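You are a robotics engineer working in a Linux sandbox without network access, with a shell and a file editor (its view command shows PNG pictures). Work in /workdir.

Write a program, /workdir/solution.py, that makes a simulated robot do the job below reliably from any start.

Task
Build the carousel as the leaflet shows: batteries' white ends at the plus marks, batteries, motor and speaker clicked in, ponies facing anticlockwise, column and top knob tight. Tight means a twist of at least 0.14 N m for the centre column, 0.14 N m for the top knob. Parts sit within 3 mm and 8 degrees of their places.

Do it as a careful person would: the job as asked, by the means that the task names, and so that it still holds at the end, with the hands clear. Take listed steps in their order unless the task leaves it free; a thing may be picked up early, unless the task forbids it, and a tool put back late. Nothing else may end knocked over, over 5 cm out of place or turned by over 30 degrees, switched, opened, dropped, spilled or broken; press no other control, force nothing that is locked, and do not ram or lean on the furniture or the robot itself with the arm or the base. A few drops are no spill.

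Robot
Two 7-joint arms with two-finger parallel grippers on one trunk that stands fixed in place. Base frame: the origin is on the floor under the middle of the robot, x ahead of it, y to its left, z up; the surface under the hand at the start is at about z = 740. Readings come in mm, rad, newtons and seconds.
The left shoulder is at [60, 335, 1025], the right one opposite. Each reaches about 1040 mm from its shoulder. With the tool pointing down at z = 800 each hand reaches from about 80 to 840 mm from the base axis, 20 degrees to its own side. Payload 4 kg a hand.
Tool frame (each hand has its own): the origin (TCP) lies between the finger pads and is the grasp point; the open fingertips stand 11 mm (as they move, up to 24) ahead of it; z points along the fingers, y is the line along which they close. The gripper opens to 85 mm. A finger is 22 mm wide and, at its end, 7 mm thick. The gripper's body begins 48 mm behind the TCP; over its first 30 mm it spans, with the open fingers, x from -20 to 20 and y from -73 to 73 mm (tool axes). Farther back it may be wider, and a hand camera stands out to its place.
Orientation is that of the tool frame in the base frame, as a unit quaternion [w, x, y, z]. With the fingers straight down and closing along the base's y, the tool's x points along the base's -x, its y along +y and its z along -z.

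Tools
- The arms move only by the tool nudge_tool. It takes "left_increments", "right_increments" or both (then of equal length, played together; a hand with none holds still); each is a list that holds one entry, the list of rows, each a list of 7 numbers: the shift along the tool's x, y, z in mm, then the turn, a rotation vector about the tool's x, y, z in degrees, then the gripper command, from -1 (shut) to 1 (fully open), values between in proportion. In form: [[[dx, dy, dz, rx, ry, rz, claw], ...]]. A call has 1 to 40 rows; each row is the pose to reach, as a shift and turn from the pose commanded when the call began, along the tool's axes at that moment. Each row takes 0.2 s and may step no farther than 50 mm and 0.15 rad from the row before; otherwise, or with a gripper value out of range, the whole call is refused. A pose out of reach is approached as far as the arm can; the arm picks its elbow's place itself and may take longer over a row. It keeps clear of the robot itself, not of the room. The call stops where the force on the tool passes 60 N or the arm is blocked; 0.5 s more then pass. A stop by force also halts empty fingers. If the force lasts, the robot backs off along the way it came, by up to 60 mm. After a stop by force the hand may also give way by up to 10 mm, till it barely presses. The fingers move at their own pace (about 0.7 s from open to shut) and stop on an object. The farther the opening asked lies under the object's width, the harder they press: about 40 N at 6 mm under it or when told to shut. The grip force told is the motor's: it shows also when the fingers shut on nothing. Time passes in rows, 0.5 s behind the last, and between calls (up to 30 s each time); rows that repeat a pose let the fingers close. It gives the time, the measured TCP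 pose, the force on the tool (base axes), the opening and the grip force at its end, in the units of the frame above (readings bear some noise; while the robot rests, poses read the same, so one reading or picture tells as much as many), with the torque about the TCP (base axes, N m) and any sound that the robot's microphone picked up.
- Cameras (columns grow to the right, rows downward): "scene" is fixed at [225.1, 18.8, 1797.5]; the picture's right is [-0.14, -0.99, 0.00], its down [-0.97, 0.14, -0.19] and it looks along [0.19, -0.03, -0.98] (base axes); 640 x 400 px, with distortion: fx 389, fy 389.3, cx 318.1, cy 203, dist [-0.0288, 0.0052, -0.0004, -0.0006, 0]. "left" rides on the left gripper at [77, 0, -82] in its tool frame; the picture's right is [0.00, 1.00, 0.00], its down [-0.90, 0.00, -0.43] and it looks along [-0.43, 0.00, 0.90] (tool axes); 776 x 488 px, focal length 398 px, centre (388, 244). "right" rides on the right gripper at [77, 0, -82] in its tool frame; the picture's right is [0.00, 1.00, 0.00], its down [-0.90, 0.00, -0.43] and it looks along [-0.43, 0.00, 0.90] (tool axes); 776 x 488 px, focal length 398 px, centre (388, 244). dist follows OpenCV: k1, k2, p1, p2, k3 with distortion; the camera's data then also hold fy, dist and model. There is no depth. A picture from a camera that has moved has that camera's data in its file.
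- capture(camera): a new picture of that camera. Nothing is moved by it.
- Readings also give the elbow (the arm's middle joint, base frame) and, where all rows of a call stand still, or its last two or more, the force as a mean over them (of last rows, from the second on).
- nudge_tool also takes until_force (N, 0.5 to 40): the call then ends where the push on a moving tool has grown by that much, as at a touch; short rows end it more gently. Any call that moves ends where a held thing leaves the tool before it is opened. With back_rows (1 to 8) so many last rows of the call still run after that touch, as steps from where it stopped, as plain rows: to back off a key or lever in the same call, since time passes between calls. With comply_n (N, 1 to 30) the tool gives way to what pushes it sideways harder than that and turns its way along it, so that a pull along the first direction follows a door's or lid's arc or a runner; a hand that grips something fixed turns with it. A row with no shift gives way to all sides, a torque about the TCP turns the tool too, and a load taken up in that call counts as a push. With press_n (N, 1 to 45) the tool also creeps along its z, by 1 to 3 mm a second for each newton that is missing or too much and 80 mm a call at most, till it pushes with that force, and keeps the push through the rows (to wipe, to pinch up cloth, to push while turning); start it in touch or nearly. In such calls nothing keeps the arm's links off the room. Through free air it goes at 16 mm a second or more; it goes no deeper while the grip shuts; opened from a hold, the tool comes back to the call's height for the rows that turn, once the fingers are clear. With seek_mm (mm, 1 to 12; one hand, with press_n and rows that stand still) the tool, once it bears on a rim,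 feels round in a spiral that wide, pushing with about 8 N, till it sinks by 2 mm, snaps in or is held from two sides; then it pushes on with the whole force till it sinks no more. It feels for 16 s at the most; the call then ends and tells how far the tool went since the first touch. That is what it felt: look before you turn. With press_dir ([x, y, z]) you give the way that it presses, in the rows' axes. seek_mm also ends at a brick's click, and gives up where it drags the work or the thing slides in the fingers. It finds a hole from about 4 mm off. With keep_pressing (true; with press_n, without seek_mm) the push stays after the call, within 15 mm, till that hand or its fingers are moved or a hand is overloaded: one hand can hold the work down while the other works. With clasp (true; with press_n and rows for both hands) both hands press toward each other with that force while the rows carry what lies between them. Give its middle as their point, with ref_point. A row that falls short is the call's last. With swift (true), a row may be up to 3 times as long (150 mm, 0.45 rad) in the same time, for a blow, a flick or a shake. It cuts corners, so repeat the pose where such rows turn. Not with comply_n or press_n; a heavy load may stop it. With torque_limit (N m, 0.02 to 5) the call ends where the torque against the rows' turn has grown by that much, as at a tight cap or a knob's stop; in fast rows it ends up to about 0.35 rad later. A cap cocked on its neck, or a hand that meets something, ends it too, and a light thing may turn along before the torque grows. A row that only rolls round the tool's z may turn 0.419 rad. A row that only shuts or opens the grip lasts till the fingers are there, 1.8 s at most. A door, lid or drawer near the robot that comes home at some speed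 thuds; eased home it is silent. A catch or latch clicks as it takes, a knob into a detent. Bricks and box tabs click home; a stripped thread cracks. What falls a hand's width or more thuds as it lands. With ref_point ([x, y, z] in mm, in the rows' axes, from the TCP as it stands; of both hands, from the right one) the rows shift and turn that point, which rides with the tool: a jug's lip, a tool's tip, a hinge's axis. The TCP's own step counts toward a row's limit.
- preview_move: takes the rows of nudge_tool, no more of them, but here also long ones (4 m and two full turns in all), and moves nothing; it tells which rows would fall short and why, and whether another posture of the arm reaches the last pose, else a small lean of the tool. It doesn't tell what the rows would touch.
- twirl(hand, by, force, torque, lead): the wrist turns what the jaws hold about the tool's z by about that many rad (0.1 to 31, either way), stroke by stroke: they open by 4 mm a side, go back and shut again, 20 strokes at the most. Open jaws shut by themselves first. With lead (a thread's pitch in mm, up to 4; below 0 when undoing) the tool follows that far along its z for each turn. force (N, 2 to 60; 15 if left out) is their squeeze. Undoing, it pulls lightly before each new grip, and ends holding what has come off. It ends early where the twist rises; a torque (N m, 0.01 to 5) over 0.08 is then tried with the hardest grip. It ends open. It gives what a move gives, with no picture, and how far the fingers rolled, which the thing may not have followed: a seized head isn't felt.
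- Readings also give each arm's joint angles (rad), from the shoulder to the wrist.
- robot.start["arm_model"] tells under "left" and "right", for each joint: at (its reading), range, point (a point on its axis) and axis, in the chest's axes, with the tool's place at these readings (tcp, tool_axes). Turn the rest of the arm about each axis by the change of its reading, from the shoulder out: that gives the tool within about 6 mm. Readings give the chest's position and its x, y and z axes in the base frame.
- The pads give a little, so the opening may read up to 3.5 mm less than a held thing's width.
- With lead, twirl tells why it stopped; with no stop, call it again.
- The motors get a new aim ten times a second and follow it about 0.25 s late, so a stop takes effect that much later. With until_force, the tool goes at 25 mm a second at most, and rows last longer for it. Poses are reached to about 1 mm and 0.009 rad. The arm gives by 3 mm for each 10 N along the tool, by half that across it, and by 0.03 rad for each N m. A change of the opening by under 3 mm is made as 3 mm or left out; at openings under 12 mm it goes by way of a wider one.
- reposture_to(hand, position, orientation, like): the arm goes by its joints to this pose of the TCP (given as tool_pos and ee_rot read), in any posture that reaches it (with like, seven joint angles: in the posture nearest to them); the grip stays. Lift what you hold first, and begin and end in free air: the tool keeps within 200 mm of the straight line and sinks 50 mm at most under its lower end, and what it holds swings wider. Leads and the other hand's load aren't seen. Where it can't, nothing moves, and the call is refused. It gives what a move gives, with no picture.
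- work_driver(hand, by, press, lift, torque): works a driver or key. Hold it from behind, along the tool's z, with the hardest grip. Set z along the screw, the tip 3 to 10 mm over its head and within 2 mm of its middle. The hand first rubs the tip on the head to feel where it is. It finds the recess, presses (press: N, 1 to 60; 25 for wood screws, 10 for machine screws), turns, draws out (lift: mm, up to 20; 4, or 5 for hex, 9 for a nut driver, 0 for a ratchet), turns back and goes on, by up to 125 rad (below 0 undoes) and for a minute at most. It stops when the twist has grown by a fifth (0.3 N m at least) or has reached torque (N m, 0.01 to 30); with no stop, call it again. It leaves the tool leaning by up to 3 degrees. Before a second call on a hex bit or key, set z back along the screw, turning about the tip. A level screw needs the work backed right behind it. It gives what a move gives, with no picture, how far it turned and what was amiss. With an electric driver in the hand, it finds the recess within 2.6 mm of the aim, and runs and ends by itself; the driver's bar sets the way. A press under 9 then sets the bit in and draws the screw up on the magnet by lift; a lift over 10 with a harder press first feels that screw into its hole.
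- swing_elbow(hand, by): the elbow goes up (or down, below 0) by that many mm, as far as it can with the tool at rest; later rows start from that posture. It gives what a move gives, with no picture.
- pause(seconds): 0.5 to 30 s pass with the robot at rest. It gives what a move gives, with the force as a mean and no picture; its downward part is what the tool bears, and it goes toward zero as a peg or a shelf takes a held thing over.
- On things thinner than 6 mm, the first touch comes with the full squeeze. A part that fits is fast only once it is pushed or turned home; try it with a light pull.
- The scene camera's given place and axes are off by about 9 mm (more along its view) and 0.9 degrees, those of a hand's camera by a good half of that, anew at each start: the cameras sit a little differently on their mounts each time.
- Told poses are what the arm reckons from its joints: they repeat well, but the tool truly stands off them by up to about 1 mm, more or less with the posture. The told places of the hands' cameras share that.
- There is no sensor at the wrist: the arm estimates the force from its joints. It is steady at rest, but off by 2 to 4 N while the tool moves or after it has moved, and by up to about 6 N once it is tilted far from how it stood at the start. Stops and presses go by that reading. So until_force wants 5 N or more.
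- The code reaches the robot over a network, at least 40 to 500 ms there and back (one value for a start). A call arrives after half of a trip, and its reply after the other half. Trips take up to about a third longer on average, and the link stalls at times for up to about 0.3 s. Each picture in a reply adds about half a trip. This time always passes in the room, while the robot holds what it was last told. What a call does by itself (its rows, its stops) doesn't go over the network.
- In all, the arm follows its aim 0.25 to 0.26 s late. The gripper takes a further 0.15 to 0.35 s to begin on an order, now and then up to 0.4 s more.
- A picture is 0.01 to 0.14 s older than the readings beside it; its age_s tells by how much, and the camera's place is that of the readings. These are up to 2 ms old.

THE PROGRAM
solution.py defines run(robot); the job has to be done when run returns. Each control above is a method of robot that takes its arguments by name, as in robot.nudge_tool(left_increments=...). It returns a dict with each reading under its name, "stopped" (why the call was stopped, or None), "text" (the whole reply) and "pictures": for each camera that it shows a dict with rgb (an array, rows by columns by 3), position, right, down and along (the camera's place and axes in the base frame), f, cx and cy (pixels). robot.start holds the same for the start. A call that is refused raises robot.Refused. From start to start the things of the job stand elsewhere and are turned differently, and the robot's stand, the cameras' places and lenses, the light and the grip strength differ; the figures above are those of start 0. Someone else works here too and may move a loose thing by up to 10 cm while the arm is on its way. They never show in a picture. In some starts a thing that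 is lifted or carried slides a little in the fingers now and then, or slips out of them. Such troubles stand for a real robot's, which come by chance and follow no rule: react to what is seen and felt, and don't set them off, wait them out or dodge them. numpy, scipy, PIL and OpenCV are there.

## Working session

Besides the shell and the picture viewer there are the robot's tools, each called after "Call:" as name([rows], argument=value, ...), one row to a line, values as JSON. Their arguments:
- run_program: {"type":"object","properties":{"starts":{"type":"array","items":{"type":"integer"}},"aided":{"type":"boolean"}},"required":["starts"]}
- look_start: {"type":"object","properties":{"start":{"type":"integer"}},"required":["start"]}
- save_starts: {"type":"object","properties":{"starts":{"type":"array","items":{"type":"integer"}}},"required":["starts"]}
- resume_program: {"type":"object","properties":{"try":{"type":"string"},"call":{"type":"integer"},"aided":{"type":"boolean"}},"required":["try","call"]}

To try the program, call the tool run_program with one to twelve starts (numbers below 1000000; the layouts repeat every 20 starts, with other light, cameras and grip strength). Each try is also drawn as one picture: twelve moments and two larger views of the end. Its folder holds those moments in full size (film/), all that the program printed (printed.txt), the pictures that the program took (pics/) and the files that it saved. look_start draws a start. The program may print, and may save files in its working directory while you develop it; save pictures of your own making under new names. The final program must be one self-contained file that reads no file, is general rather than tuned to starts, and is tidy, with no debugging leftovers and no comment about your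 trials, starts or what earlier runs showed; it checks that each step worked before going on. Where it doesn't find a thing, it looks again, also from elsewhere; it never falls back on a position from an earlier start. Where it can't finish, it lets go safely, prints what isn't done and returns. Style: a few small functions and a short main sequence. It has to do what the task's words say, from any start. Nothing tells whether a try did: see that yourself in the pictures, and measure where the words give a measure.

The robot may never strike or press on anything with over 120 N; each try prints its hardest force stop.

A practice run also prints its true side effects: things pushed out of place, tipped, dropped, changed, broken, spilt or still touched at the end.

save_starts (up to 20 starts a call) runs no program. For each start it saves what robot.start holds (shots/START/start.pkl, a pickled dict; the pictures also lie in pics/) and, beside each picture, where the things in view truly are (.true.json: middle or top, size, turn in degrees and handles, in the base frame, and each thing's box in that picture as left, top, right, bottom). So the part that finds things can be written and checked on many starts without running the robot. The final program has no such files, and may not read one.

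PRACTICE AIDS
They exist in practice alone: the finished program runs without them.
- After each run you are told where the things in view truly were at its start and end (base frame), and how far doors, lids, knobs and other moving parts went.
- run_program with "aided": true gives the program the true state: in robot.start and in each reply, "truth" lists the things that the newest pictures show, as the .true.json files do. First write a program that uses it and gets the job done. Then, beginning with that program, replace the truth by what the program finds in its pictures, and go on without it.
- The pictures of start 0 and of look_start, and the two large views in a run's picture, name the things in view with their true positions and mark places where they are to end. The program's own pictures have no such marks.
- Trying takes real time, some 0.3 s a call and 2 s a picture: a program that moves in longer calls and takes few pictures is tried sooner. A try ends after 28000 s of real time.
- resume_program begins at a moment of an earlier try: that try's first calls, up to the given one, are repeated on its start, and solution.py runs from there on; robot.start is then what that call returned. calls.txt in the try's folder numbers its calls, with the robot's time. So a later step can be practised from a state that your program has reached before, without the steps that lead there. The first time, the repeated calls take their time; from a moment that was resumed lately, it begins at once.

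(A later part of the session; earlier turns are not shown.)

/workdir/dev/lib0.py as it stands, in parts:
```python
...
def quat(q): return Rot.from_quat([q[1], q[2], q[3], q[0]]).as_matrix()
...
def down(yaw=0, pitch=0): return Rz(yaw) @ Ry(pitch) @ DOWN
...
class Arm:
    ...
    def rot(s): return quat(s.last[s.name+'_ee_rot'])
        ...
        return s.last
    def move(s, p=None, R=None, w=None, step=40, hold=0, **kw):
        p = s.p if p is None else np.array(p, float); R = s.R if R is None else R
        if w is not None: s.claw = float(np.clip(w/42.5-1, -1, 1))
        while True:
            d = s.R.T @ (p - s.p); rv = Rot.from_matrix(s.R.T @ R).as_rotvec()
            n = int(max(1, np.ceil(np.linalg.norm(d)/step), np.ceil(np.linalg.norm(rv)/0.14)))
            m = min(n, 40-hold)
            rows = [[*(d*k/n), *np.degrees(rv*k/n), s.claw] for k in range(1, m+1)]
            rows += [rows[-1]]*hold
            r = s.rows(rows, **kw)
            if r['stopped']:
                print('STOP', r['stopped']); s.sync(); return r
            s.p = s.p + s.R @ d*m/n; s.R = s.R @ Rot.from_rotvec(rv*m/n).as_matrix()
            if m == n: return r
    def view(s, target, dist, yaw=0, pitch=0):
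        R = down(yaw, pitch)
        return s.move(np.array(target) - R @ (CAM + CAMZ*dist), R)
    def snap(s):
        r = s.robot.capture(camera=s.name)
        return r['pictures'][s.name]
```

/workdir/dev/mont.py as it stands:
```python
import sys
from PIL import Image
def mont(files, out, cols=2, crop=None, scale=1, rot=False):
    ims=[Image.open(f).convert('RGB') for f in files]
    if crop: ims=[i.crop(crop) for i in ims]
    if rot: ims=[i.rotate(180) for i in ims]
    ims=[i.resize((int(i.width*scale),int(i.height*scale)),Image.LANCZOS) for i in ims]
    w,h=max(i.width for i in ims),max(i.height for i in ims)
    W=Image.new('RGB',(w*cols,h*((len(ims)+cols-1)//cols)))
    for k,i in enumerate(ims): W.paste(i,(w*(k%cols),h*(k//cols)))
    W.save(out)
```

View /tmp/a.png

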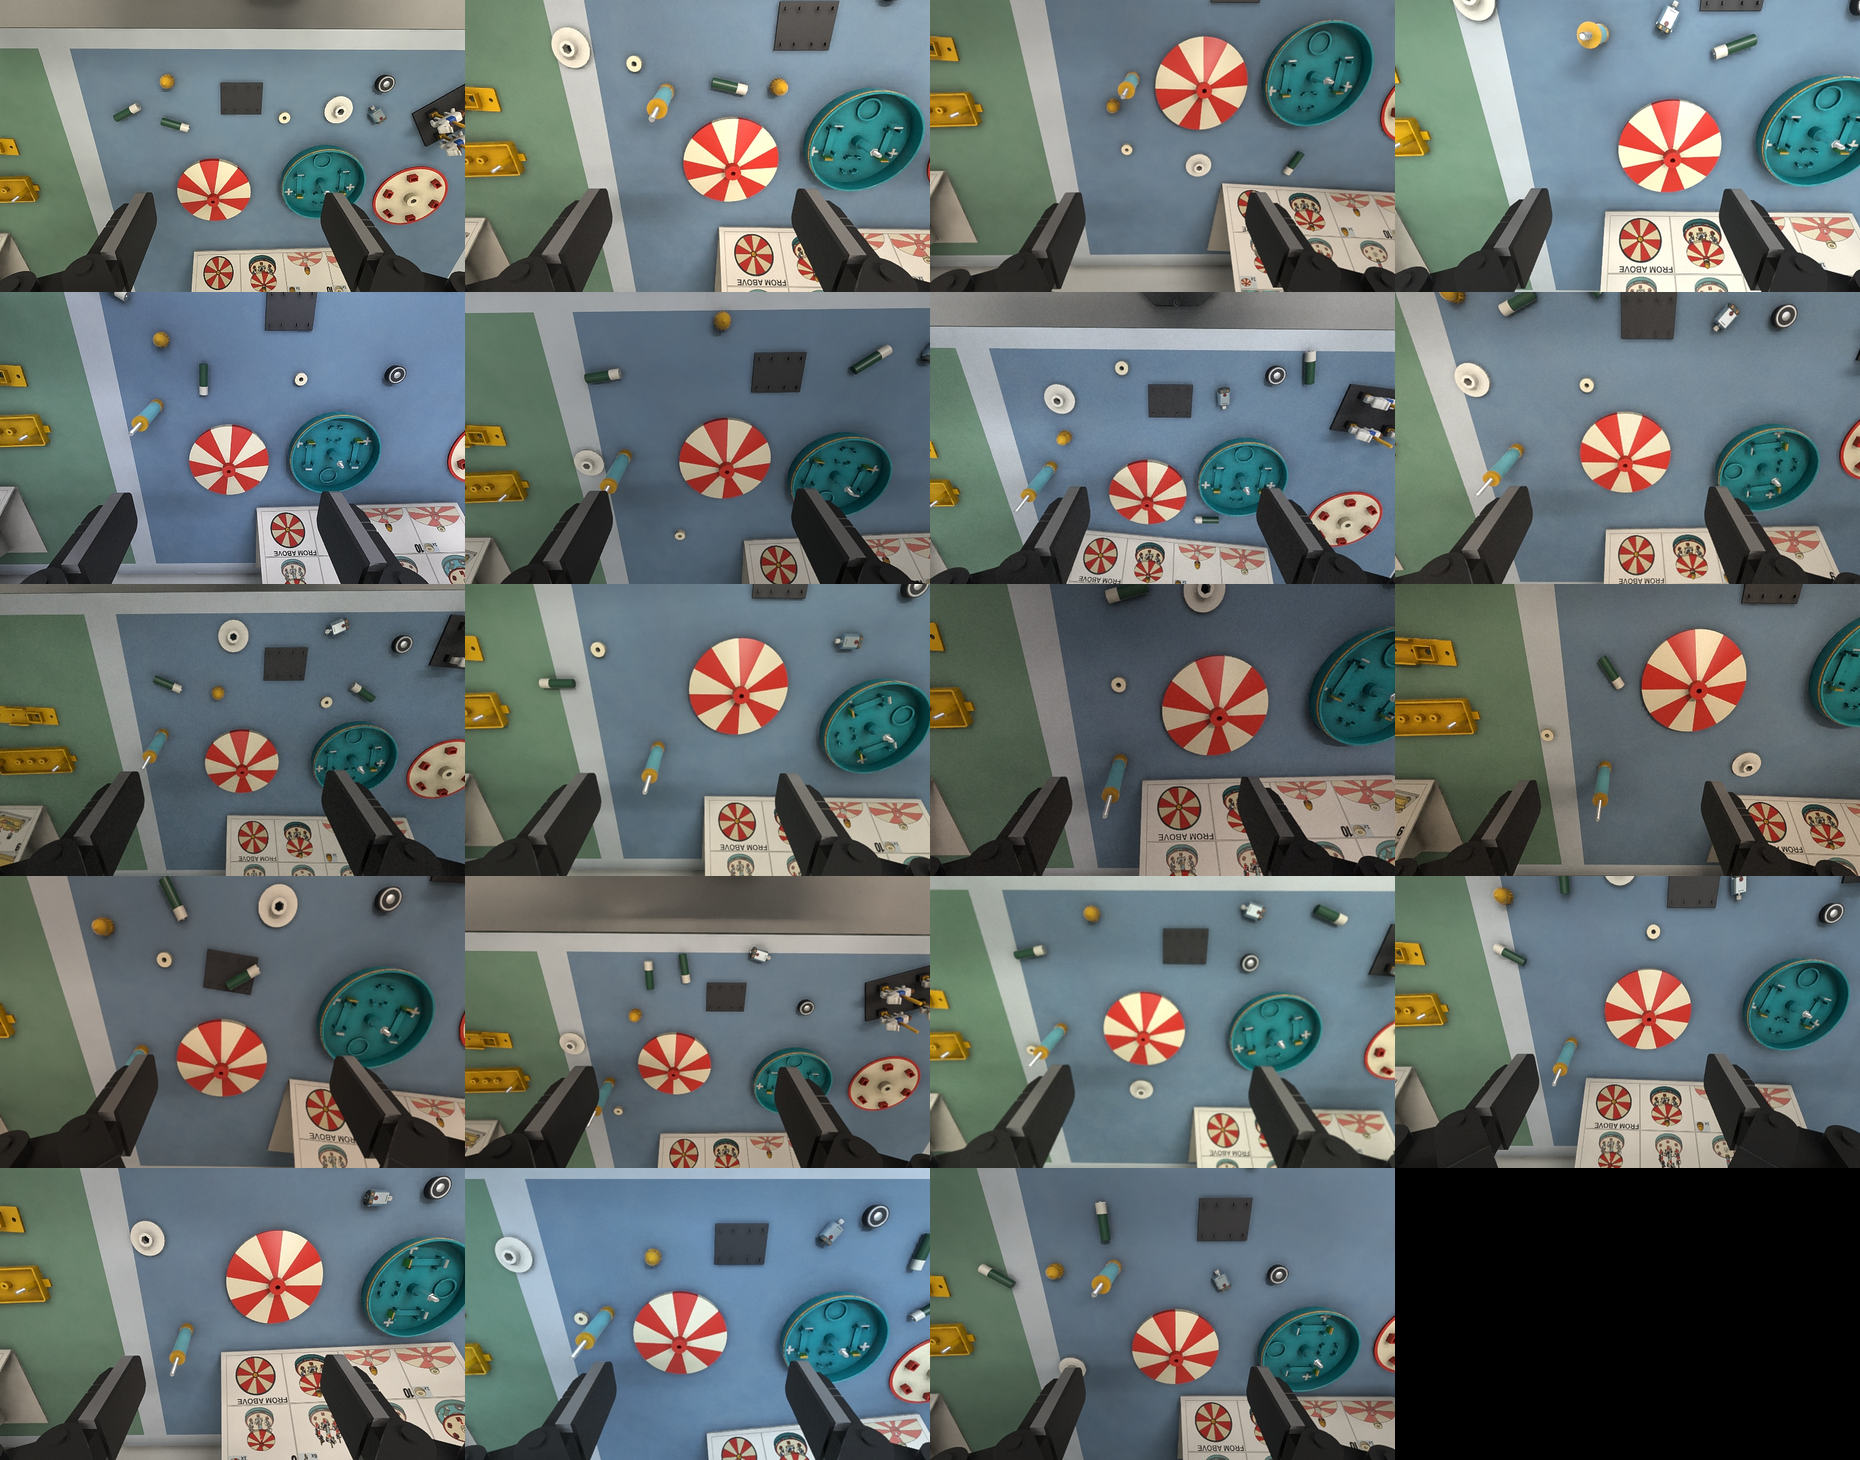

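```bash
cd /workdir/dev; echo $PYTHONPATH; python3 -c "
from lib0 import *
np.set_printoptions(precision=3,suppress=True,linewidth=200)
for s in range(0,20,2):
    d=pickle.load(open(f'../shots/{s}/start.pkl','rb'))
    for h in ['left','right']:
        p=d['pictures'][h]; R=quat(d[h+'_ee_rot'])
        print(s,h,(R.T@(p['position']-d[h+'_tool_pos'])).round(1),R.T@p['along'],p['f'],p['cx'],p['cy'],p.get('dist'),d[h+'_grip_width'],p['rgb'].reshape(-1,3).mean(0).round())
"; python3 -c "import matplotlib; print(matplotlib.__version__)"; python3 -c "import numba"; python3 -c "import sklearn";  python3 -c "import torch"; which gcc
```

```text
0 left [ 76.6   0.2 -81.9] [-0.428 -0.     0.904] 398.5 388.0 244.0 None 85.2 [88. 95. 94.]
0 right [ 76.5   0.2 -82. ] [-0.427  0.     0.904] 398.5 388.0 244.0 None 85.2 [92. 96. 87.]
2 left [ 74.3  -0.7 -76.3] [-0.431 -0.     0.902] 398.5 388.0 244.0 None 85.2 [113. 118. 119.]
2 right [ 76.5  -0.5 -81.9] [-0.43   0.001  0.903] 398.5 388.0 244.0 None 85.2 [124. 133. 128.]
4 left [ 75.7  -0.1 -78.8] [-0.43  -0.001  0.903] 398.5 388.0 244.0 None 85.1 [114. 121. 121.]
4 right [ 77.    0.  -81.6] [-0.43  -0.002  0.903] 398.5 388.0 244.0 None 85.1 [136. 151. 150.]
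6 left [ 76.9   0.6 -82.1] [-0.43   0.001  0.903] 398.5 388.0 244.0 None 85.1 [151. 160. 165.]
6 right [ 76.8   0.4 -81.4] [-0.431  0.001  0.903] 398.5 388.0 244.0 None 85.1 [ 90. 100. 101.]
8 left [ 76.7  -0.4 -82.3] [-0.43  -0.     0.903] 398.5 388.0 244.0 None 85.1 [124. 129. 126.]
8 right [ 76.4  -0.1 -81.6] [-0.43   0.     0.903] 398.5 388.0 244.0 None 85.1 [115. 123. 124.]
10 left [ 77.1   0.1 -82. ] [-0.432  0.     0.902] 398.5 388.0 244.0 None 85.3 [121. 131. 136.]
10 right [ 77.    0.4 -81.7] [-0.432 -0.001  0.902] 398.5 388.0 244.0 None 85.3 [107. 116. 112.]
12 left [ 76.8   0.7 -82.2] [-0.432 -0.001  0.902] 398.5 388.0 244.0 None 85.2 [75. 88. 91.]
12 right [ 77.2   0.3 -81.5] [-0.432 -0.001  0.902] 398.5 388.0 244.0 None 85.2 [100.  99.  88.]
14 left [ 76.7   0.4 -82.2] [-0.431  0.     0.902] 398.5 388.0 244.0 None 85.2 [108. 113. 115.]
14 right [ 76.6   0.4 -81.7] [-0.431 -0.     0.902] 398.5 388.0 244.0 None 85.2 [105. 105. 100.]
16 left [ 76.9   0.1 -81.8] [-0.429  0.     0.903] 398.5 388.0 244.0 None 85.0 [102. 107. 109.]
16 right [ 76.7   0.1 -81.4] [-0.428 -0.     0.904] 398.5 388.0 244.0 None 85.0 [104. 112. 110.]
18 left [ 77.1   0.4 -82. ] [-0.43  -0.     0.903] 398.5 388.0 244.0 None 85.3 [114. 133. 145.]
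18 right [ 77.    0.3 -82. ] [-0.429  0.     0.903] 398.5 388.0 244.0 None 85.3 [105. 129. 145.]Traceback (most recent call last):
  File "<string>", line 1, in <module>
    import matplotlib; print(matplotlib.__version__)
    ^^^^^^^^^^^^^^^^^
ModuleNotFoundError: No module named 'matplotlib'
Traceback (most recent call last):
  File "<string>", line 1, in <module>
    import numba
ModuleNotFoundError: No module named 'numba'
Traceback (most recent call last):
  File "<string>", line 1, in <module>
    import sklearn
ModuleNotFoundError: No module named 'sklearn'
Traceback (most recent call last):
  File "<string>", line 1, in <module>
    import torch
ModuleNotFoundError: No module named 'torch'
which: no gcc in (/usr/local/sbin:/usr/local/bin:/usr/sbin:/usr/bin:/sbin:/bin)
```

```bash
cd /workdir; df -h . | tail -1; python3 - <<'EOF'
s=open('dev/lib0.py').read()
a=s.index("    def move(s"); b=s.index("    def view(s")
s=s[:a]+'''    def move(s, p=None, R=None, w=None, step=40, hold=0, **kw):
        p = s.p if p is None else np.array(p, float); R = s.R if R is None else R
        s.p, s.R = p, R
        if w is not None: s.claw = float(np.clip(w/42.5-1, -1, 1))
        while True:
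            d = s.rot.T @ (p - s.pos); rv = Rot.from_matrix(s.rot.T @ R).as_rotvec()
            n = int(max(1, np.ceil(np.linalg.norm(d)/step), np.ceil(np.linalg.norm(rv)/0.14)))
            m = min(n, 40-hold)
            rows = [[*(d*k/n), *np.degrees(rv*k/n), s.claw] for k in range(1, m+1)]
            rows += [rows[-1]]*hold
            r = s.rows(rows, **kw)
            if r['stopped']:
                print('STOP', r['stopped']); return r
            if m == n:
                if np.linalg.norm(s.pos-p)>3: print('short', p, s.pos, extra(r))
                return r
'''+s[b:]
s=s[:s.index("    def snap")]+'''    def snap(s, tag=''):
        r = s.robot.capture(camera=s.name)
        pic = r['pictures'][s.name]
        LOG.append(dict(tag=tag, hand=s.name, pic={k:v for k,v in pic.items() if k!='rgb'}, reply={k:v for k,v in r.items() if k!='pictures'}, last={k:v for k,v in s.last.items() if k not in('pictures','arm_model')}))
        pickle.dump(LOG, open('log.pkl','wb'))
        return pic
LOG=[]
def extra(r):
    return [l for l in r['text'].split('\\n') if not l.startswith(('t:','left_','right_','chest'))]
'''
open('dev/lib0.py','w').write(s)
EOF
cat dev/lib0.py > solution.py; cat >> solution.py <<'EOF'

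def run(robot):
    L, R = Arm(robot, 'left'), Arm(robot, 'right')
    L.move([450, 400, 1050], down(30))
    def views(A, tag, t, lst):
        for d, y, p in lst:
            A.view(t, d, y, p); print(tag, y, p, (A.pos-A.p).round(1), np.degrees(Rot.from_matrix(A.R.T@A.rot).as_rotvec()).round(2), A.last[A.name+'_joint angles'], A.force); robot.pause(seconds=0.5); A.last=robot.pause(seconds=0.5); A.snap(tag)
    views(R, 'base', [552, -60, 750], [(260,0,0),(220,0,25),(210,0,0),(210,-60,0),(210,-120,0),(210,-180,0),(210,-240,0),(210,-270,-25),(210,-180,25),(210,-180,-25),(210,-90,-25),(210,0,-25),(300,0,0)])
    views(R, 'canopy', [635, -257, 760], [(300,0,0),(220,0,25),(230,-90,0),(230,-180,0),(230,-90,20),(230,0,0),(230,0,-40),(300,0,0)])
    views(R, 'column', [655, -382, 820], [(300,0,0),(200,0,25),(210,-90,0),(200,0,0),(200,0,-50),(300,0,0)])
    views(R, 'knob', [465, -430, 750], [(300,0,0),(150,0,0),(150,-90,0),(150,-90,-35),(150,-90,25)])
    views(R, 'battery', [472, -379, 747], [(150,-90,0),(150,0,0)])
    views(R, 'gear', [448, -318, 747], [(150,0,0),(150,0,25),(150,0,-35),(150,-90,0)])
    views(R, 'collar', [522, -263, 747], [(160,-90,0),(160,0,0)])
    views(R, 'rest', [415, -180, 747], [(170,0,0),(170,-90,0)])
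    views(R, 'motor', [396, -77, 747], [(220,-50,0),(170,-50,0),(170,-50,25),(220,-50,0),(220,-140,0),(170,-140,0),(170,-230,0),(170,-230,-30),(300,-230,0),(300,-100,0)])
    R.move([450, -400, 1050], down(-30))
    views(L, 'table', [569, 299, 750], [(260,0,0),(190,0,25),(190,0,0),(190,60,0),(190,120,0),(190,180,0),(190,240,0),(190,180,25),(190,90,-25),(190,0,-40),(260,0,0)])
    views(L, 'base', [552, -60, 750], [(260,0,0),(210,90,0),(210,180,0),(210,90,25)])
    views(L, 'speaker', [608, 78, 750], [(160,0,0),(160,0,-35),(300,0,0)])
    views(L, 'pony', [367, 86, 790], [(260,0,0),(200,0,25),(200,90,0),(200,180,0),(200,180,-30),(220,180,-45),(250,180,0)])
    L.move([600,150,900],down(90))
    for w in (85,60,40,28,20,14,0):
        L.move(w=w,hold=4); print(w,L.width); L.snap('fingers')
EOF
```

```text
/dev/vda        252G  1.5G   80G   2% /
```

Call:
run_program(starts=[0], aided=true)

```text
start 0: the program ran to its end; ended at 409 s after 325 calls; force stops 0; side effects: none; picture: runs/003_start0/film.png
truly, at the start (base frame, mm): carousel base middle [552.0, -60.0, 768.0], turned -90.0 degrees; crown gear middle [448.0, -318.0, 748.0], turned -99.0 degrees; turntable middle [569.0, 299.0, 748.0], turned 47.0 degrees; pony middle [342.0, 152.0, 787.0], turned -90.0 degrees; pony middle [342.0, 86.0, 787.0], turned -90.0 degrees; pony middle [341.0, 20.0, 787.0], turned -90.0 degrees; pony middle [392.0, 152.0, 787.0], turned -90.0 degrees; pony middle [392.0, 86.0, 787.0], turned -90.0 degrees; pony middle [391.0, 20.0, 787.0], turned -90.0 degrees; striped canopy middle [635.0, -257.0, 760.0], turned 4.0 degrees; collar middle [522.0, -263.0, 744.0], turned -144.0 degrees; battery middle [472.0, -379.0, 747.0], turned 91.0 degrees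; battery middle [478.0, -187.0, 747.0], turned 169.0 degrees; carousel motor middle [396.0, -77.0, 747.0], turned -140.0 degrees; speaker middle [608.0, 78.0, 746.0], turned 71.0 degrees; centre column middle [655.0, -382.0, 801.0], turned -74.0 degrees
truly, at the end (base frame, mm): carousel base middle [552.0, -60.0, 768.0], turned -90.0 degrees; crown gear middle [448.0, -318.0, 748.0], turned -99.0 degrees; turntable middle [569.0, 299.0, 748.0], turned 47.0 degrees; pony middle [341.0, 20.0, 787.0], turned -90.0 degrees; pony middle [392.0, 152.0, 787.0], turned -90.0 degrees; pony middle [392.0, 86.0, 787.0], turned -90.0 degrees; pony middle [391.0, 20.0, 787.0], turned -90.0 degrees; striped canopy middle [635.0, -257.0, 760.0], turned 4.0 degrees; collar middle [522.0, -263.0, 744.0], turned -144.0 degrees; battery middle [472.0, -379.0, 747.0], turned 91.0 degrees; battery middle [478.0, -187.0, 747.0], turned 169.0 degrees; carousel motor middle [396.0, -77.0, 747.0], turned -140.0 degrees; speaker middle [608.0, 78.0, 746.0], turned 71.0 degrees; centre column middle [655.0, -382.0, 801.0], turned -74.0 degrees; top knob middle [463.0, -429.0, 755.0], turned -176.0 degrees; pony stand middle [367.0, 86.0, 747.0], turned -90.0 degrees
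] [ 0.26  0.02 -0.26] [0.332, 0.724, 0.463, 1.571, -0.372, 0.937, -0.798] [ 0.7  0.8 -1.1]
table 180 25 [ 0.2  0.4 -0.1] [0.01 0.18 0.47] [0.141, 0.501, 0.077, 2.171, -0.068, 0.033, -0.007] [ 2.1  0.6 -0.8]
table 90 -25 [-0.1  0.1  0.7] [0.25 0.09 0.03] [0.328, 0.82, -0.089, 1.452, 0.525, 1.108, 0.883] [-0.8 -0.4 -1.4]
table 0 -40 [-0.1 -0.6  0.5] [ 0.11  0.12 -0.04] [-0.131, 0.651, -0.339, 2.489, 2.766, 0.719, 0.311] [ 1.2  1.2 -0.3]
table 0 0 [-0.6 -0.6  0. ] [-0.23 -0.11  0.11] [0.552, 0.616, 0.766, 1.648, 2.67, -1.07, 0.354] [-0.5 -0.1  0. ]
base 0 0 [-0.1 -0.1  0.4] [-0.23 -0.11 -0.11] [1.028, 0.88, 0.726, 1.112, 2.592, -1.335, -0.374] [ 0.3  1.1 -0.6]
base 90 0 [ 0.8 -0.4  0.5] [-0.41 -0.24  0.16] [1.042, 1.086, 0.993, 0.977, 2.299, -1.438, -1.833] [-1.  -0.2 -0.4]
base 180 0 [-1.8 -1.3 -0.3] [-0.34  0.34  9.29] [1.108, 1.384, 1.745, 1.007, 1.632, -1.812, -3.058] [0.5 0.8 0.2]
base 90 25 [-0.7  0.1  0.8] [ 0.25 -0.09 -0.03] [1.077, 1.265, 1.531, 1.496, 1.477, -1.723, -1.189] [ 0.3  0.3 -0.3]
speaker 0 0 [ 0.7 -0.5 -1. ] [0.23 0.11 0.34] [0.939, 1.356, 1.548, 1.178, 1.775, -1.634, 0.248] [-0.2  0.3  0.2]
speaker 0 -35 [0.2 0.3 0.2] [0.03 0.09 0.11] [1.424, 1.504, 1.67, 1.962, 1.335, -1.122, 0.614] [ 1.4  0.  -0.5]
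speaker 0 0 [-0.6 -0.8  0.4] [ 0.   -0.34 -0.11] [1.072, 1.145, 1.663, 1.281, 1.958, -1.766, 0.267] [-0.7  0.2 -0.5]
pony 0 0 [-0.7  0.1  0.9] [ 0.11 -0.34  0.  ] [1.642, 1.086, 1.955, 1.95, 2.164, -1.703, 0.445] [0.5 0.4 0.1]
pony 0 25 [ 0.3 -0.3  0.4] [-0.25  0.18  0.06] [1.107, 1.065, 1.328, 1.494, 2.225, -1.82, 0.284] [-2.  -0.4  1.5]
pony 90 0 [ 0.3 -0.3  0.3] [ 0.32 -0.   -0.16] [1.545, 1.176, 1.82, 1.939, 2.026, -1.641, -1.112] [0.5 0.1 0.3]
pony 180 0 [-0.3 -0.1 -0.2] [ 0.11 -0.23 -0.23] [1.484, 1.269, 1.906, 1.929, 1.981, -1.765, -2.609] [ 0.4 -0.6  0.6]
pony 180 -30 [-0.3  0.3 -0.2] [ 0.16 -0.13 -0.28] [1.005, 1.171, 1.337, 1.346, 2.161, -1.953, -2.861] [-0.9 -1.   0.9]
short [461.74948025  86.         860.48157552] [452.2  86.1 862.9] ['left hand out of reach, approached as far as the arm can: row 2 (row 2: joint 6, 7 at its end (1 is at the shoulder); short by 10.0 mm and 0.07 rad)', "left joints allow a turn about the tool's z of: [6.283, 0.0]"]
pony 180 -45 [-9.5  0.1  2.4] [-0.06  3.63  0.15] [0.75, 1.194, 0.995, 1.016, 2.264, -2.053, -3.06] [-1.4 -1.3  2.2]
pony 180 0 [-0.5 -0.7 -1.2] [-0.11  0.   -0.23] [1.492, 0.822, 1.534, 1.812, 2.299, -1.381, -2.915] [-1.1  0.2 -0.2]
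85 85.2
60 60.4
40 40.4
28 28.4
20 20.4
14 14.4
0 0.0
```

```bash
cd /workdir; head -42 runs/003_start0/printed.txt | cut -c1-150; cat > dev/data.py <<'EOF'
import pickle, glob, json, numpy as np, cv2
from lib0 import *
np.set_printoptions(precision=3,suppress=True,linewidth=200)
def load(run):
    log=pickle.load(open(f'/workdir/runs/{run}/log.pkl','rb'))
    files=[f for f in sorted(glob.glob(f'/workdir/runs/{run}/pics/*.png'),key=lambda f:int(f.split('/')[-1].split('_')[0])) if '/000_' not in f]
    assert len(files)==len(log),(len(files),len(log))
    for l,f in zip(log,files):
        l['file']=f; l['pic']['rgb']=cv2.imread(f)[:,:,::-1].copy()
    return log
EOF
cd dev; python3 -c "
from data import *
log=load('003_start0')
print(log[0]['reply'].keys())
for h in ['left','right']:
  A=[]
  for l in log:
    if l['hand']!=h: continue
    p=l['pic']; R=quat(l['last'][h+'_ee_rot']); C=np.array([p['right'],p['down'],p['along']]).T
    A.append([*(C.T@(l['last'][h+'_tool_pos']-p['position'])),*np.degrees(Rot.from_matrix(R.T@C).as_rotvec()),*(R.T@p['along'])])
  A=np.array(A); print(A.mean(0),A.std(0))
"
```

```text
base 0 0 [ 0.7 -1.2  0. ] [0. 0. 0.] [0.044, 0.852, -0.955, 1.391, 0.703, 1.255, 2.093] [0.3 0.7 1.1]
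base 0 25 [-1.4  1.  -0. ] [-0.09 -0.04 -0.14] [0.26, 1.307, -0.89, 0.407, 0.6, 1.932, 2.527] [2.2 0.7 1.1]
base 0 0 [-0.5 -1.9  0.3] [ 0.   -0.11  0.11] [0.056, 0.937, -0.918, 1.375, 0.759, 1.197, 2.091] [ 2.  -1.3  0.2]
base -60 0 [-0.2  1.1 -0.2] [0.21 0.14 0.26] [0.187, 0.874, -0.668, 1.321, 0.55, 1.134, 1.182] [ 0.8 -0.9 -0.8]
base -120 0 [0.5 0.  0.3] [-0.31  0.08 -0.16] [0.295, 0.833, -0.426, 1.286, 0.356, 1.091, 0.291] [2.  0.2 0.8]
base -180 0 [-0.6  0.4 -0.1] [-0.11 -0.23  0.34] [0.408, 0.799, -0.155, 1.286, 0.126, 1.068, -0.583] [ 0.2 -0.1  0.1]
base -240 0 [ 0.7 -0.1  1.2] [-0.06 -0.1   0.41] [0.538, 0.764, 0.117, 1.342, -0.096, 1.04, -1.459] [0.1 0.8 0.6]
base -270 -25 [-0.5  0.9  0.2] [0.13 0.09 0.22] [0.112, 0.712, -0.086, 1.639, -0.538, 0.784, -1.365] [ 1.1 -0.7 -0.6]
base -180 25 [0.6 0.1 0.2] [0.2  0.18 0.16] [0.843, 0.572, 0.225, 1.902, 0.426, 0.356, -1.052] [ 0.4  0.6 -1.2]
base -180 -25 [-1.7 -0.1  0. ] [-0.02  1.35 -0.11] [0.365, 1.349, -0.185, 0.206, 0.01, 1.969, -0.436] [1.4 1.2 1.2]
short [552.          -2.76935232 842.25484362] [600.3 -53.1 842.3] ['right hand out of reach, approached as far as the arm can: row 2 (row 2: joint 6 
base -90 -25 [ 48.3 -50.3   0. ] [32.56  0.89 72.17] [0.419, 1.401, -0.157, 0.082, 0.049, 2.061, -0.274] [ 1.8 -1.2  2.2]
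base 0 -25 [-0.8  0.1  0.5] [ 0.09 -0.07 -0.14] [0.464, 0.604, -0.374, 1.953, 1.122, 0.562, 1.44] [1.2 0.8 0.7]
base 0 0 [ 0.2 -0.7 -0.3] [ 0.   -0.23 -0.34] [0.094, 0.726, -0.834, 1.398, 0.546, 1.253, 2.176] [-0.1 -0.4  1. ]
canopy 0 0 [-0.6  0.2 -0.8] [-0.34  0.46  0.11] [-0.304, 0.75, -0.848, 1.323, 0.55, 1.312, 2.594] [1.4 0.7 1. ]
short [ 668.8247856  -257.          873.14150598] [ 658.1 -257.5  882.5] ['right hand out of reach, approached as far as the arm can: row 4 (row 4: jo
canopy 0 25 [-10.7  -0.5   9.4] [-0.22 -3.1  -0.05] [0.052, 1.323, -0.689, 0.182, 0.595, 2.054, 2.953] [ 1.1 -0.5  2.5]
canopy -90 0 [-0.2 -0.  -0.2] [-0.24 -0.08 -0.16] [-0.033, 0.817, -0.394, 1.208, 0.312, 1.171, 1.203] [ 0.9 -0.1  2.3]
canopy -180 0 [-0.  -0.9  0.1] [-0.11 -0.23  0.23] [0.113, 0.826, -0.012, 1.119, 0.01, 1.201, -0.127] [ 1.  -0.7  1.1]
canopy -90 20 [-0.1  0.1 -0.4] [-0.2  -0.05 -0.28] [-0.393, 0.873, -0.602, 1.25, 0.113, 1.105, 1.503] [-0.4  0.  -0.4]
canopy 0 0 [-0.6  0.4  1. ] [-0.11  0.34 -0.11] [-0.271, 0.88, -0.822, 1.295, 0.635, 1.237, 2.574] [0.2 0.8 1.5]
canopy 0 -40 [ 0.7 -0.9 -0.4] [-0.12 -0.13 -0.32] [-0.297, 0.695, -0.75, 2.353, 2.286, 0.754, 0.773] [ 0.   0.3 -1.2]
canopy 0 0 [-0.3  0.3  0.1] [-0.23 -0.34  0.  ] [-0.328, 0.763, -0.904, 1.335, 0.595, 1.316, 2.562] [ 1.7 -0.4  0.6]
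column 0 0 [-0.6 -0.1  0.1] [-0.34  0.23  0.  ] [-0.517, 0.757, -0.922, 1.124, 0.574, 1.511, 2.857] [ 1.1  0.8 -0.3]
short [ 688.94353256 -382.          913.1414741 ] [ 661.  -382.   942.4] ['right hand out of reach, approached as far as the arm can: row 3 (row 3: jo
column 0 25 [-27.9   0.   29.3] [ 0.2  -8.09  0.16] [-0.183, 1.21, -0.977, 0.312, 0.885, 2.042, 3.054] [2.9 1.  1.7]
column -90 0 [ 0.  -0.2  0.4] [0.24 0.08 0.32] [-0.408, 0.92, -0.841, 1.051, 0.641, 1.415, 1.26] [ 1.6  0.6 -0.3]
column 0 0 [ 0.2 -0.3 -0.4] [ 0.11  0.   -0.23] [-0.525, 1.025, -1.148, 1.107, 0.899, 1.491, 2.712] [ 1.3  1.2 -0.7]
column 0 -50 [-0.   0.3  0.4] [-0.21 -0.31  0.1 ] [-0.993, 1.066, -1.283, 2.37, 2.433, 0.997, 1.295] [-0.6  0.1  0.3]
column 0 0 [-0.2 -0.6 -0.1] [-0.23 -0.11 -0.11] [-0.604, 0.894, -1.278, 1.126, 0.843, 1.634, 2.7] [0.8 2.3 0.8]
knob 0 0 [0.8 0.9 1.3] [0.46 0.11 0.  ] [-1.159, 0.749, -1.475, 1.89, 0.794, 1.279, 2.574] [4.  0.4 0.1]
knob 0 0 [-0.6  0.2 -0.4] [-0.11 -0.11  0.  ] [-0.918, 1.005, -1.175, 1.869, 1.08, 1.08, 2.433] [ 1.  -1.3  0.8]
knob -90 0 [-0.1 -0.5  0.2] [ 0.16 -0.16  0.16] [-0.824, 0.805, -0.857, 1.899, 0.824, 0.841, 1.091] [0.8 0.  1.1]
knob -90 -35 [ 0.5  0.1 -0. ] [0.2  0.18 0.36] [-0.124, 0.815, -0.527, 1.944, 1.133, 1.115, 0.387] [-0.3 -0.2  0.9]
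knob -90 25 [ 0.3 -0.2  1.6] [-0.06 -0.25 -0.1 ] [-1.161, 1.089, -1.056, 1.696, 0.585, 0.993, 1.559] [ 1.1 -0.6  0.2]
battery -90 0 [ 0.1 -0.2 -0.7] [-0.08 -0.08 -0.32] [-0.679, 0.782, -0.806, 1.92, 0.798, 0.794, 0.995] [-0.3 -1.1 -0.5]
battery 0 0 [-0.2  0.2 -0.6] [-0.34  0.34  0.34] [-0.789, 0.995, -1.147, 1.869, 1.059, 1.059, 2.323] [ 2.5 -1.2  0.3]
gear 0 0 [-0.4  0.  -0.6] [ 0.46 -0.11  0.  ] [-0.661, 0.953, -1.143, 1.969, 1.08, 1.011, 2.117] [ 1.1 -0.2  0.5]
gear 0 25 [-0.1  0.3 -0.3] [0.   0.07 0.  ] [-0.482, 1.192, -1.073, 1.422, 0.792, 1.511, 2.464] [ 1.5 -0.9  0.1]
short [ 427.75865647 -318.          798.2237534 ] [ 434.9 -318.5  797.6] ['right hand out of reach, approached as far as the arm can: row 8 (row 8: jo
gear 0 -35 [ 7.1 -0.5 -0.6] [-0.51  7.09 -0.08] [-0.759, 1.066, -1.293, 2.531, 2.021, 1.119, 1.204] [-0.7  0.3  0.5]
gear -90 0 [-0.8  0.5  0.4] [0.16 0.   0.  ] [-0.763, 1.079, -1.323, 2.004, 1.19, 1.166, 0.471] [0.7 0.2 1.9]
dict_keys(['stopped', 'text', 'taken', 'truth'])
[  0.099  34.042 107.024 -20.005 -19.953  88.469  -0.43    0.      0.903] [0.202 0.257 0.236 0.111 0.102 0.043 0.002 0.001 0.001]
[  0.018  34.445 106.759 -19.912 -20.004  88.44   -0.43   -0.001   0.903] [0.315 0.241 0.227 0.126 0.115 0.052 0.002 0.002 0.001]
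```

```bash
cd /workdir/dev; python3 -c "
from data import *
from mont import mont
log=load('003_start0')
F=lambda t:[l['file'] for l in log if l['tag']==t]
print([(i,l['tag']) for i,l in enumerate(log)])
fs=[F('motor')[i] for i in (1,2,5,6,7)]+F('knob')[1:]+F('gear')[:3]+F('battery')+F('speaker')[:2]+F('collar')[:1]+[F('column')[1]]
mont(fs,'/tmp/a.png',6,(308,154,468,334),2)
"
```

```text
[(0, 'base'), (1, 'base'), (2, 'base'), (3, 'base'), (4, 'base'), (5, 'base'), (6, 'base'), (7, 'base'), (8, 'base'), (9, 'base'), (10, 'base'), (11, 'base'), (12, 'base'), (13, 'canopy'), (14, 'canopy'), (15, 'canopy'), (16, 'canopy'), (17, 'canopy'), (18, 'canopy'), (19, 'canopy'), (20, 'canopy'), (21, 'column'), (22, 'column'), (23, 'column'), (24, 'column'), (25, 'column'), (26, 'column'), (27, 'knob'), (28, 'knob'), (29, 'knob'), (30, 'knob'), (31, 'knob'), (32, 'battery'), (33, 'battery'), (34, 'gear'), (35, 'gear'), (36, 'gear'), (37, 'gear'), (38, 'collar'), (39, 'collar'), (40, 'rest'), (41, 'rest'), (42, 'motor'), (43, 'motor'), (44, 'motor'), (45, 'motor'), (46, 'motor'), (47, 'motor'), (48, 'motor'), (49, 'motor'), (50, 'motor'), (51, 'motor'), (52, 'table'), (53, 'table'), (54, 'table'), (55, 'table'), (56, 'table'), (57, 'table'), (58, 'table'), (59, 'table'), (60, 'table'), (61, 'table'), (62, 'table'), (63, 'base'), (64, 'base'), (65, 'base'), (66, 'base'), (67, 'speaker'), (68, 'speaker'), (69, 'speaker'), (70, 'pony'), (71, 'pony'), (72, 'pony'), (73, 'pony'), (74, 'pony'), (75, 'pony'), (76, 'pony'), (77, 'fingers'), (78, 'fingers'), (79, 'fingers'), (80, 'fingers'), (81, 'fingers'), (82, 'fingers'), (83, 'fingers')]
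```

View /tmp/a.png

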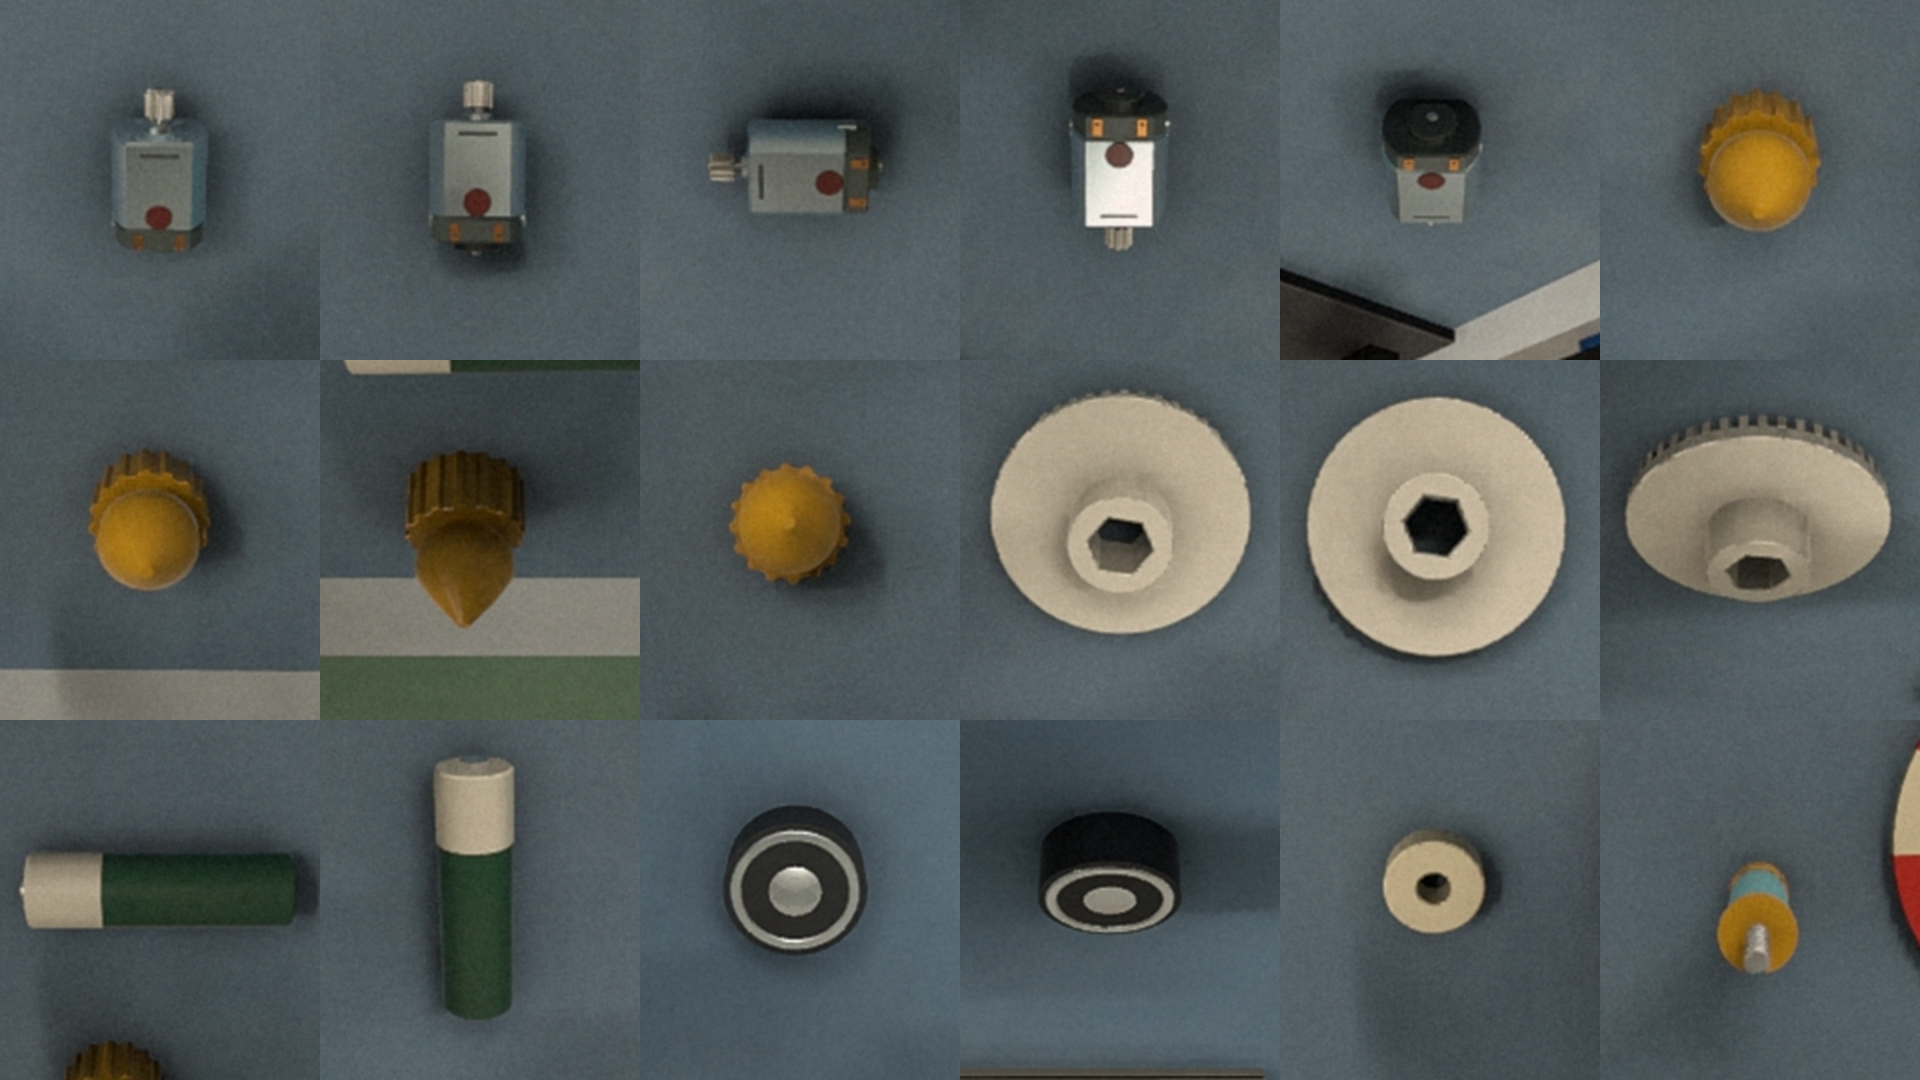

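```bash
cd /workdir/dev; cat > sift_cal.py <<'EOF'
from data import *
from scipy.optimize import least_squares
import itertools,sys
def told(l):
    p=l['pic']; C=np.array([p['right'],p['down'],p['along']]).T
    u,_,v=np.linalg.svd(C); return u@v,np.array(p['position'])
def calib(log,h,usetool=False):
    L=[l for l in log if l['hand']==h and l['tag']!='fingers']
    sift=cv2.SIFT_create(contrastThreshold=0.02,enable_precise_upscale=True)
    mask=np.full((488,776),255,np.uint8); mask[295:,:280]=0; mask[295:,496:]=0
    K=[sift.detectAndCompute(cv2.cvtColor(l['pic']['rgb'],cv2.COLOR_RGB2GRAY),mask) for l in L]
    P=[told(l) for l in L]
    if usetool:
        m=np.mean([C.T@(l['last'][h+'_tool_pos']-p) for l,(C,p) in zip(L,P)],0)
        P=[(C,l['last'][h+'_tool_pos']-C@m) for l,(C,p) in zip(L,P)]
    Cs=np.array([p[0] for p in P]); ps=np.array([p[1] for p in P])
    M=[]
    bf=cv2.BFMatcher()
    for i,j in itertools.combinations(range(len(L)),2):
        if K[i][1] is None or K[j][1] is None or len(K[j][1])<3 or np.linalg.norm(ps[i]-ps[j])<40: continue
        for a,b in bf.knnMatch(K[i][1],K[j][1],k=2):
            if a.distance<0.65*b.distance and K[i][0][a.queryIdx].size<8: M.append((i,j,*K[i][0][a.queryIdx].pt,*K[j][0][a.trainIdx].pt))
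    M=np.array(M); I=M[:,0].astype(int); J=M[:,1].astype(int)
    def res(x,full=False):
        dR=Rot.from_rotvec(x[3:6]/1000).as_matrix(); f=398.5+x[6]
        C=Cs@dR; p=ps+Cs@x[:3]
        def ray(I,uv):
            n=(uv-[387.5,243.5]-x[8:10])/f; n=n*(1+x[7]/1000*(n**2).sum(1,keepdims=True))
            d=np.einsum('nij,nj->ni',C[I],np.c_[n,np.ones(len(uv))]); return d/np.linalg.norm(d,axis=1,keepdims=True)
        a,b=ray(I,M[:,2:4]),ray(J,M[:,4:6]); t=p[J]-p[I]
        e=(np.cross(a,b)*t).sum(1)/np.sqrt((np.cross(a,t)**2).sum(1)+(np.cross(b,t)**2).sum(1))*398
        return e
    for n in (6,8,10):
        x=np.zeros(n); f=lambda x:res(np.r_[x,np.zeros(10-n)])
        for s in (4,1.5,0.5):
            x=least_squares(f,x,loss='cauchy',f_scale=s).x
        e=f(x); print(h,usetool,len(M),(abs(e)<2).sum(),np.median(abs(e[abs(e)<2])).round(3),x)
if __name__=='__main__':
    log=load(sys.argv[1])
    for h in ('left','right'):
        calib(log,h); calib(log,h,True)
EOF
python3 sift_cal.py 003_start0
```

```text
left False 1966 275 0.313 [ 0.734  4.886  2.686 18.338  3.535  6.267]
left False 1966 1966 0.0 [ 4.580e+08 -1.050e+06 -4.875e+06 -1.122e+03 -1.249e+03  1.132e+03  7.199e+08  1.965e+03]
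left False 1966 1966 0.0 [ 2.234e+07  2.373e+07 -1.018e+08 -4.576e+02 -3.412e+02  3.409e+03  7.183e+07 -4.289e+05  1.940e+06  4.464e+05]
left True 1966 233 1.043 [  7.178  10.058   0.529  41.405 -23.254   3.039]
left True 1966 1966 0.0 [ 1.664e+07  2.134e+07 -1.043e+08 -3.653e+01 -3.024e+02  2.044e+03  1.260e+08 -1.625e+02]
left True 1966 1966 0.0 [ 11423034.59   21075854.789 -91095560.817       185.869      -203.138       565.696  61319101.244   -401704.372  -1800855.51     448454.867]
right False 13000 2170 0.3 [ 0.508  1.625 -0.808 -2.031  1.842 -4.042]
right False 13000 13000 0.0 [-2.539e+07  3.975e+07 -1.451e+08  2.823e+02  1.393e+02  2.183e+02  1.924e+08 -2.258e+03]
right False 13000 13000 0.0 [ -6812552.521  33753662.155 -78735308.973       409.359        31.528       150.968  58793778.667   -434594.698  -1543477.819    144335.024]
right True 13000 2179 0.31 [ 0.402  1.969 -0.857 -1.065  1.95  -4.01 ]
right True 13000 13000 0.0 [ 9.508e+04  1.071e+08 -2.251e+08  4.358e+02 -1.030e+02  4.545e+02  3.165e+08 -1.870e+03]
right True 13000 13000 0.0 [   245408.724  40398556.378 -84764134.572       445.075       -61.708       185.918  63559088.791   -540509.653  -1514899.597    -35829.878]
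```

```bash
cd /workdir/dev; cat >> data.py <<'EOF'
class V:
    def __init__(s,l,x):
        p=l['pic']; C=np.array([p['right'],p['down'],p['along']]).T
        u,_,v=np.linalg.svd(C); s.C0=u@v; s.p0=np.array(p['position']); s.rgb=p['rgb']; s.hand=l['hand']; s.l=l; s.set(x)
    def set(s,x):
        x=np.array(x,float); s.C=s.C0@Rot.from_rotvec(x[3:6]/1000).as_matrix(); s.p=s.p0+s.C0@x[:3]; s.f=398.5+(x[6] if len(x)>6 else 0); s.k=x[7]/1000 if len(x)>7 else 0
    def proj(s,P):
        q=(P-s.p)@s.C; n=q[...,:2]/q[...,2:]; n=n*(1+s.k*(n**2).sum(-1,keepdims=True)); return n*s.f+[387.5,243.5]
def rect(v,o,ex,ey,xr,yr,res=6,grid=10,gain=1.6):
    xs=np.arange(xr[0],xr[1],1/res); ys=np.arange(yr[1],yr[0],-1/res)
    P=np.array(o,float)+xs[None,:,None]*np.array(ex)+ys[:,None,None]*np.array(ey)
    uv=v.proj(P).astype(np.float32); im=cv2.remap(v.rgb,uv[...,0],uv[...,1],cv2.INTER_CUBIC)
    im=np.clip(im*float(gain),0,255).astype(np.uint8)
    for x in range(int(np.ceil(xr[0]/grid))*grid,xr[1],grid):
        for y in range(int(np.ceil(yr[0]/grid))*grid,yr[1],grid):
            cv2.circle(im,(int(round((x-xr[0])*res)),int(round((yr[1]-y)*res))),2 if x==0 and y==0 else 1,(255,0,255),-1)
    return im
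def show(ims,cols,out='/tmp/a.png'):
    h,w=max(i.shape[0] for i in ims),max(i.shape[1] for i in ims)
    W=np.zeros((h*((len(ims)+cols-1)//cols),w*cols,3),np.uint8)
    for k,i in enumerate(ims): W[h*(k//cols):h*(k//cols)+i.shape[0],w*(k%cols):w*(k%cols)+i.shape[1]]=i
    cv2.imwrite(out,W[:,:,::-1])
EOF
python3 -c "
from data import *
log=load('003_start0')
X={'right':[0.5,1.6,-0.8,-2,1.8,-4],'left':[0.734,4.886,2.686,18.338,3.535,6.267]}
vs=[V(l,X[l['hand']]) for l in log]
ims=[rect(vs[i],[552,-60,743],[1,0,0],[0,1,0],(-85,85),(-85,85),5,10,1.8) for i in (1,8,2,4)]
show(ims,2)
"
```

```text
(no output)
```

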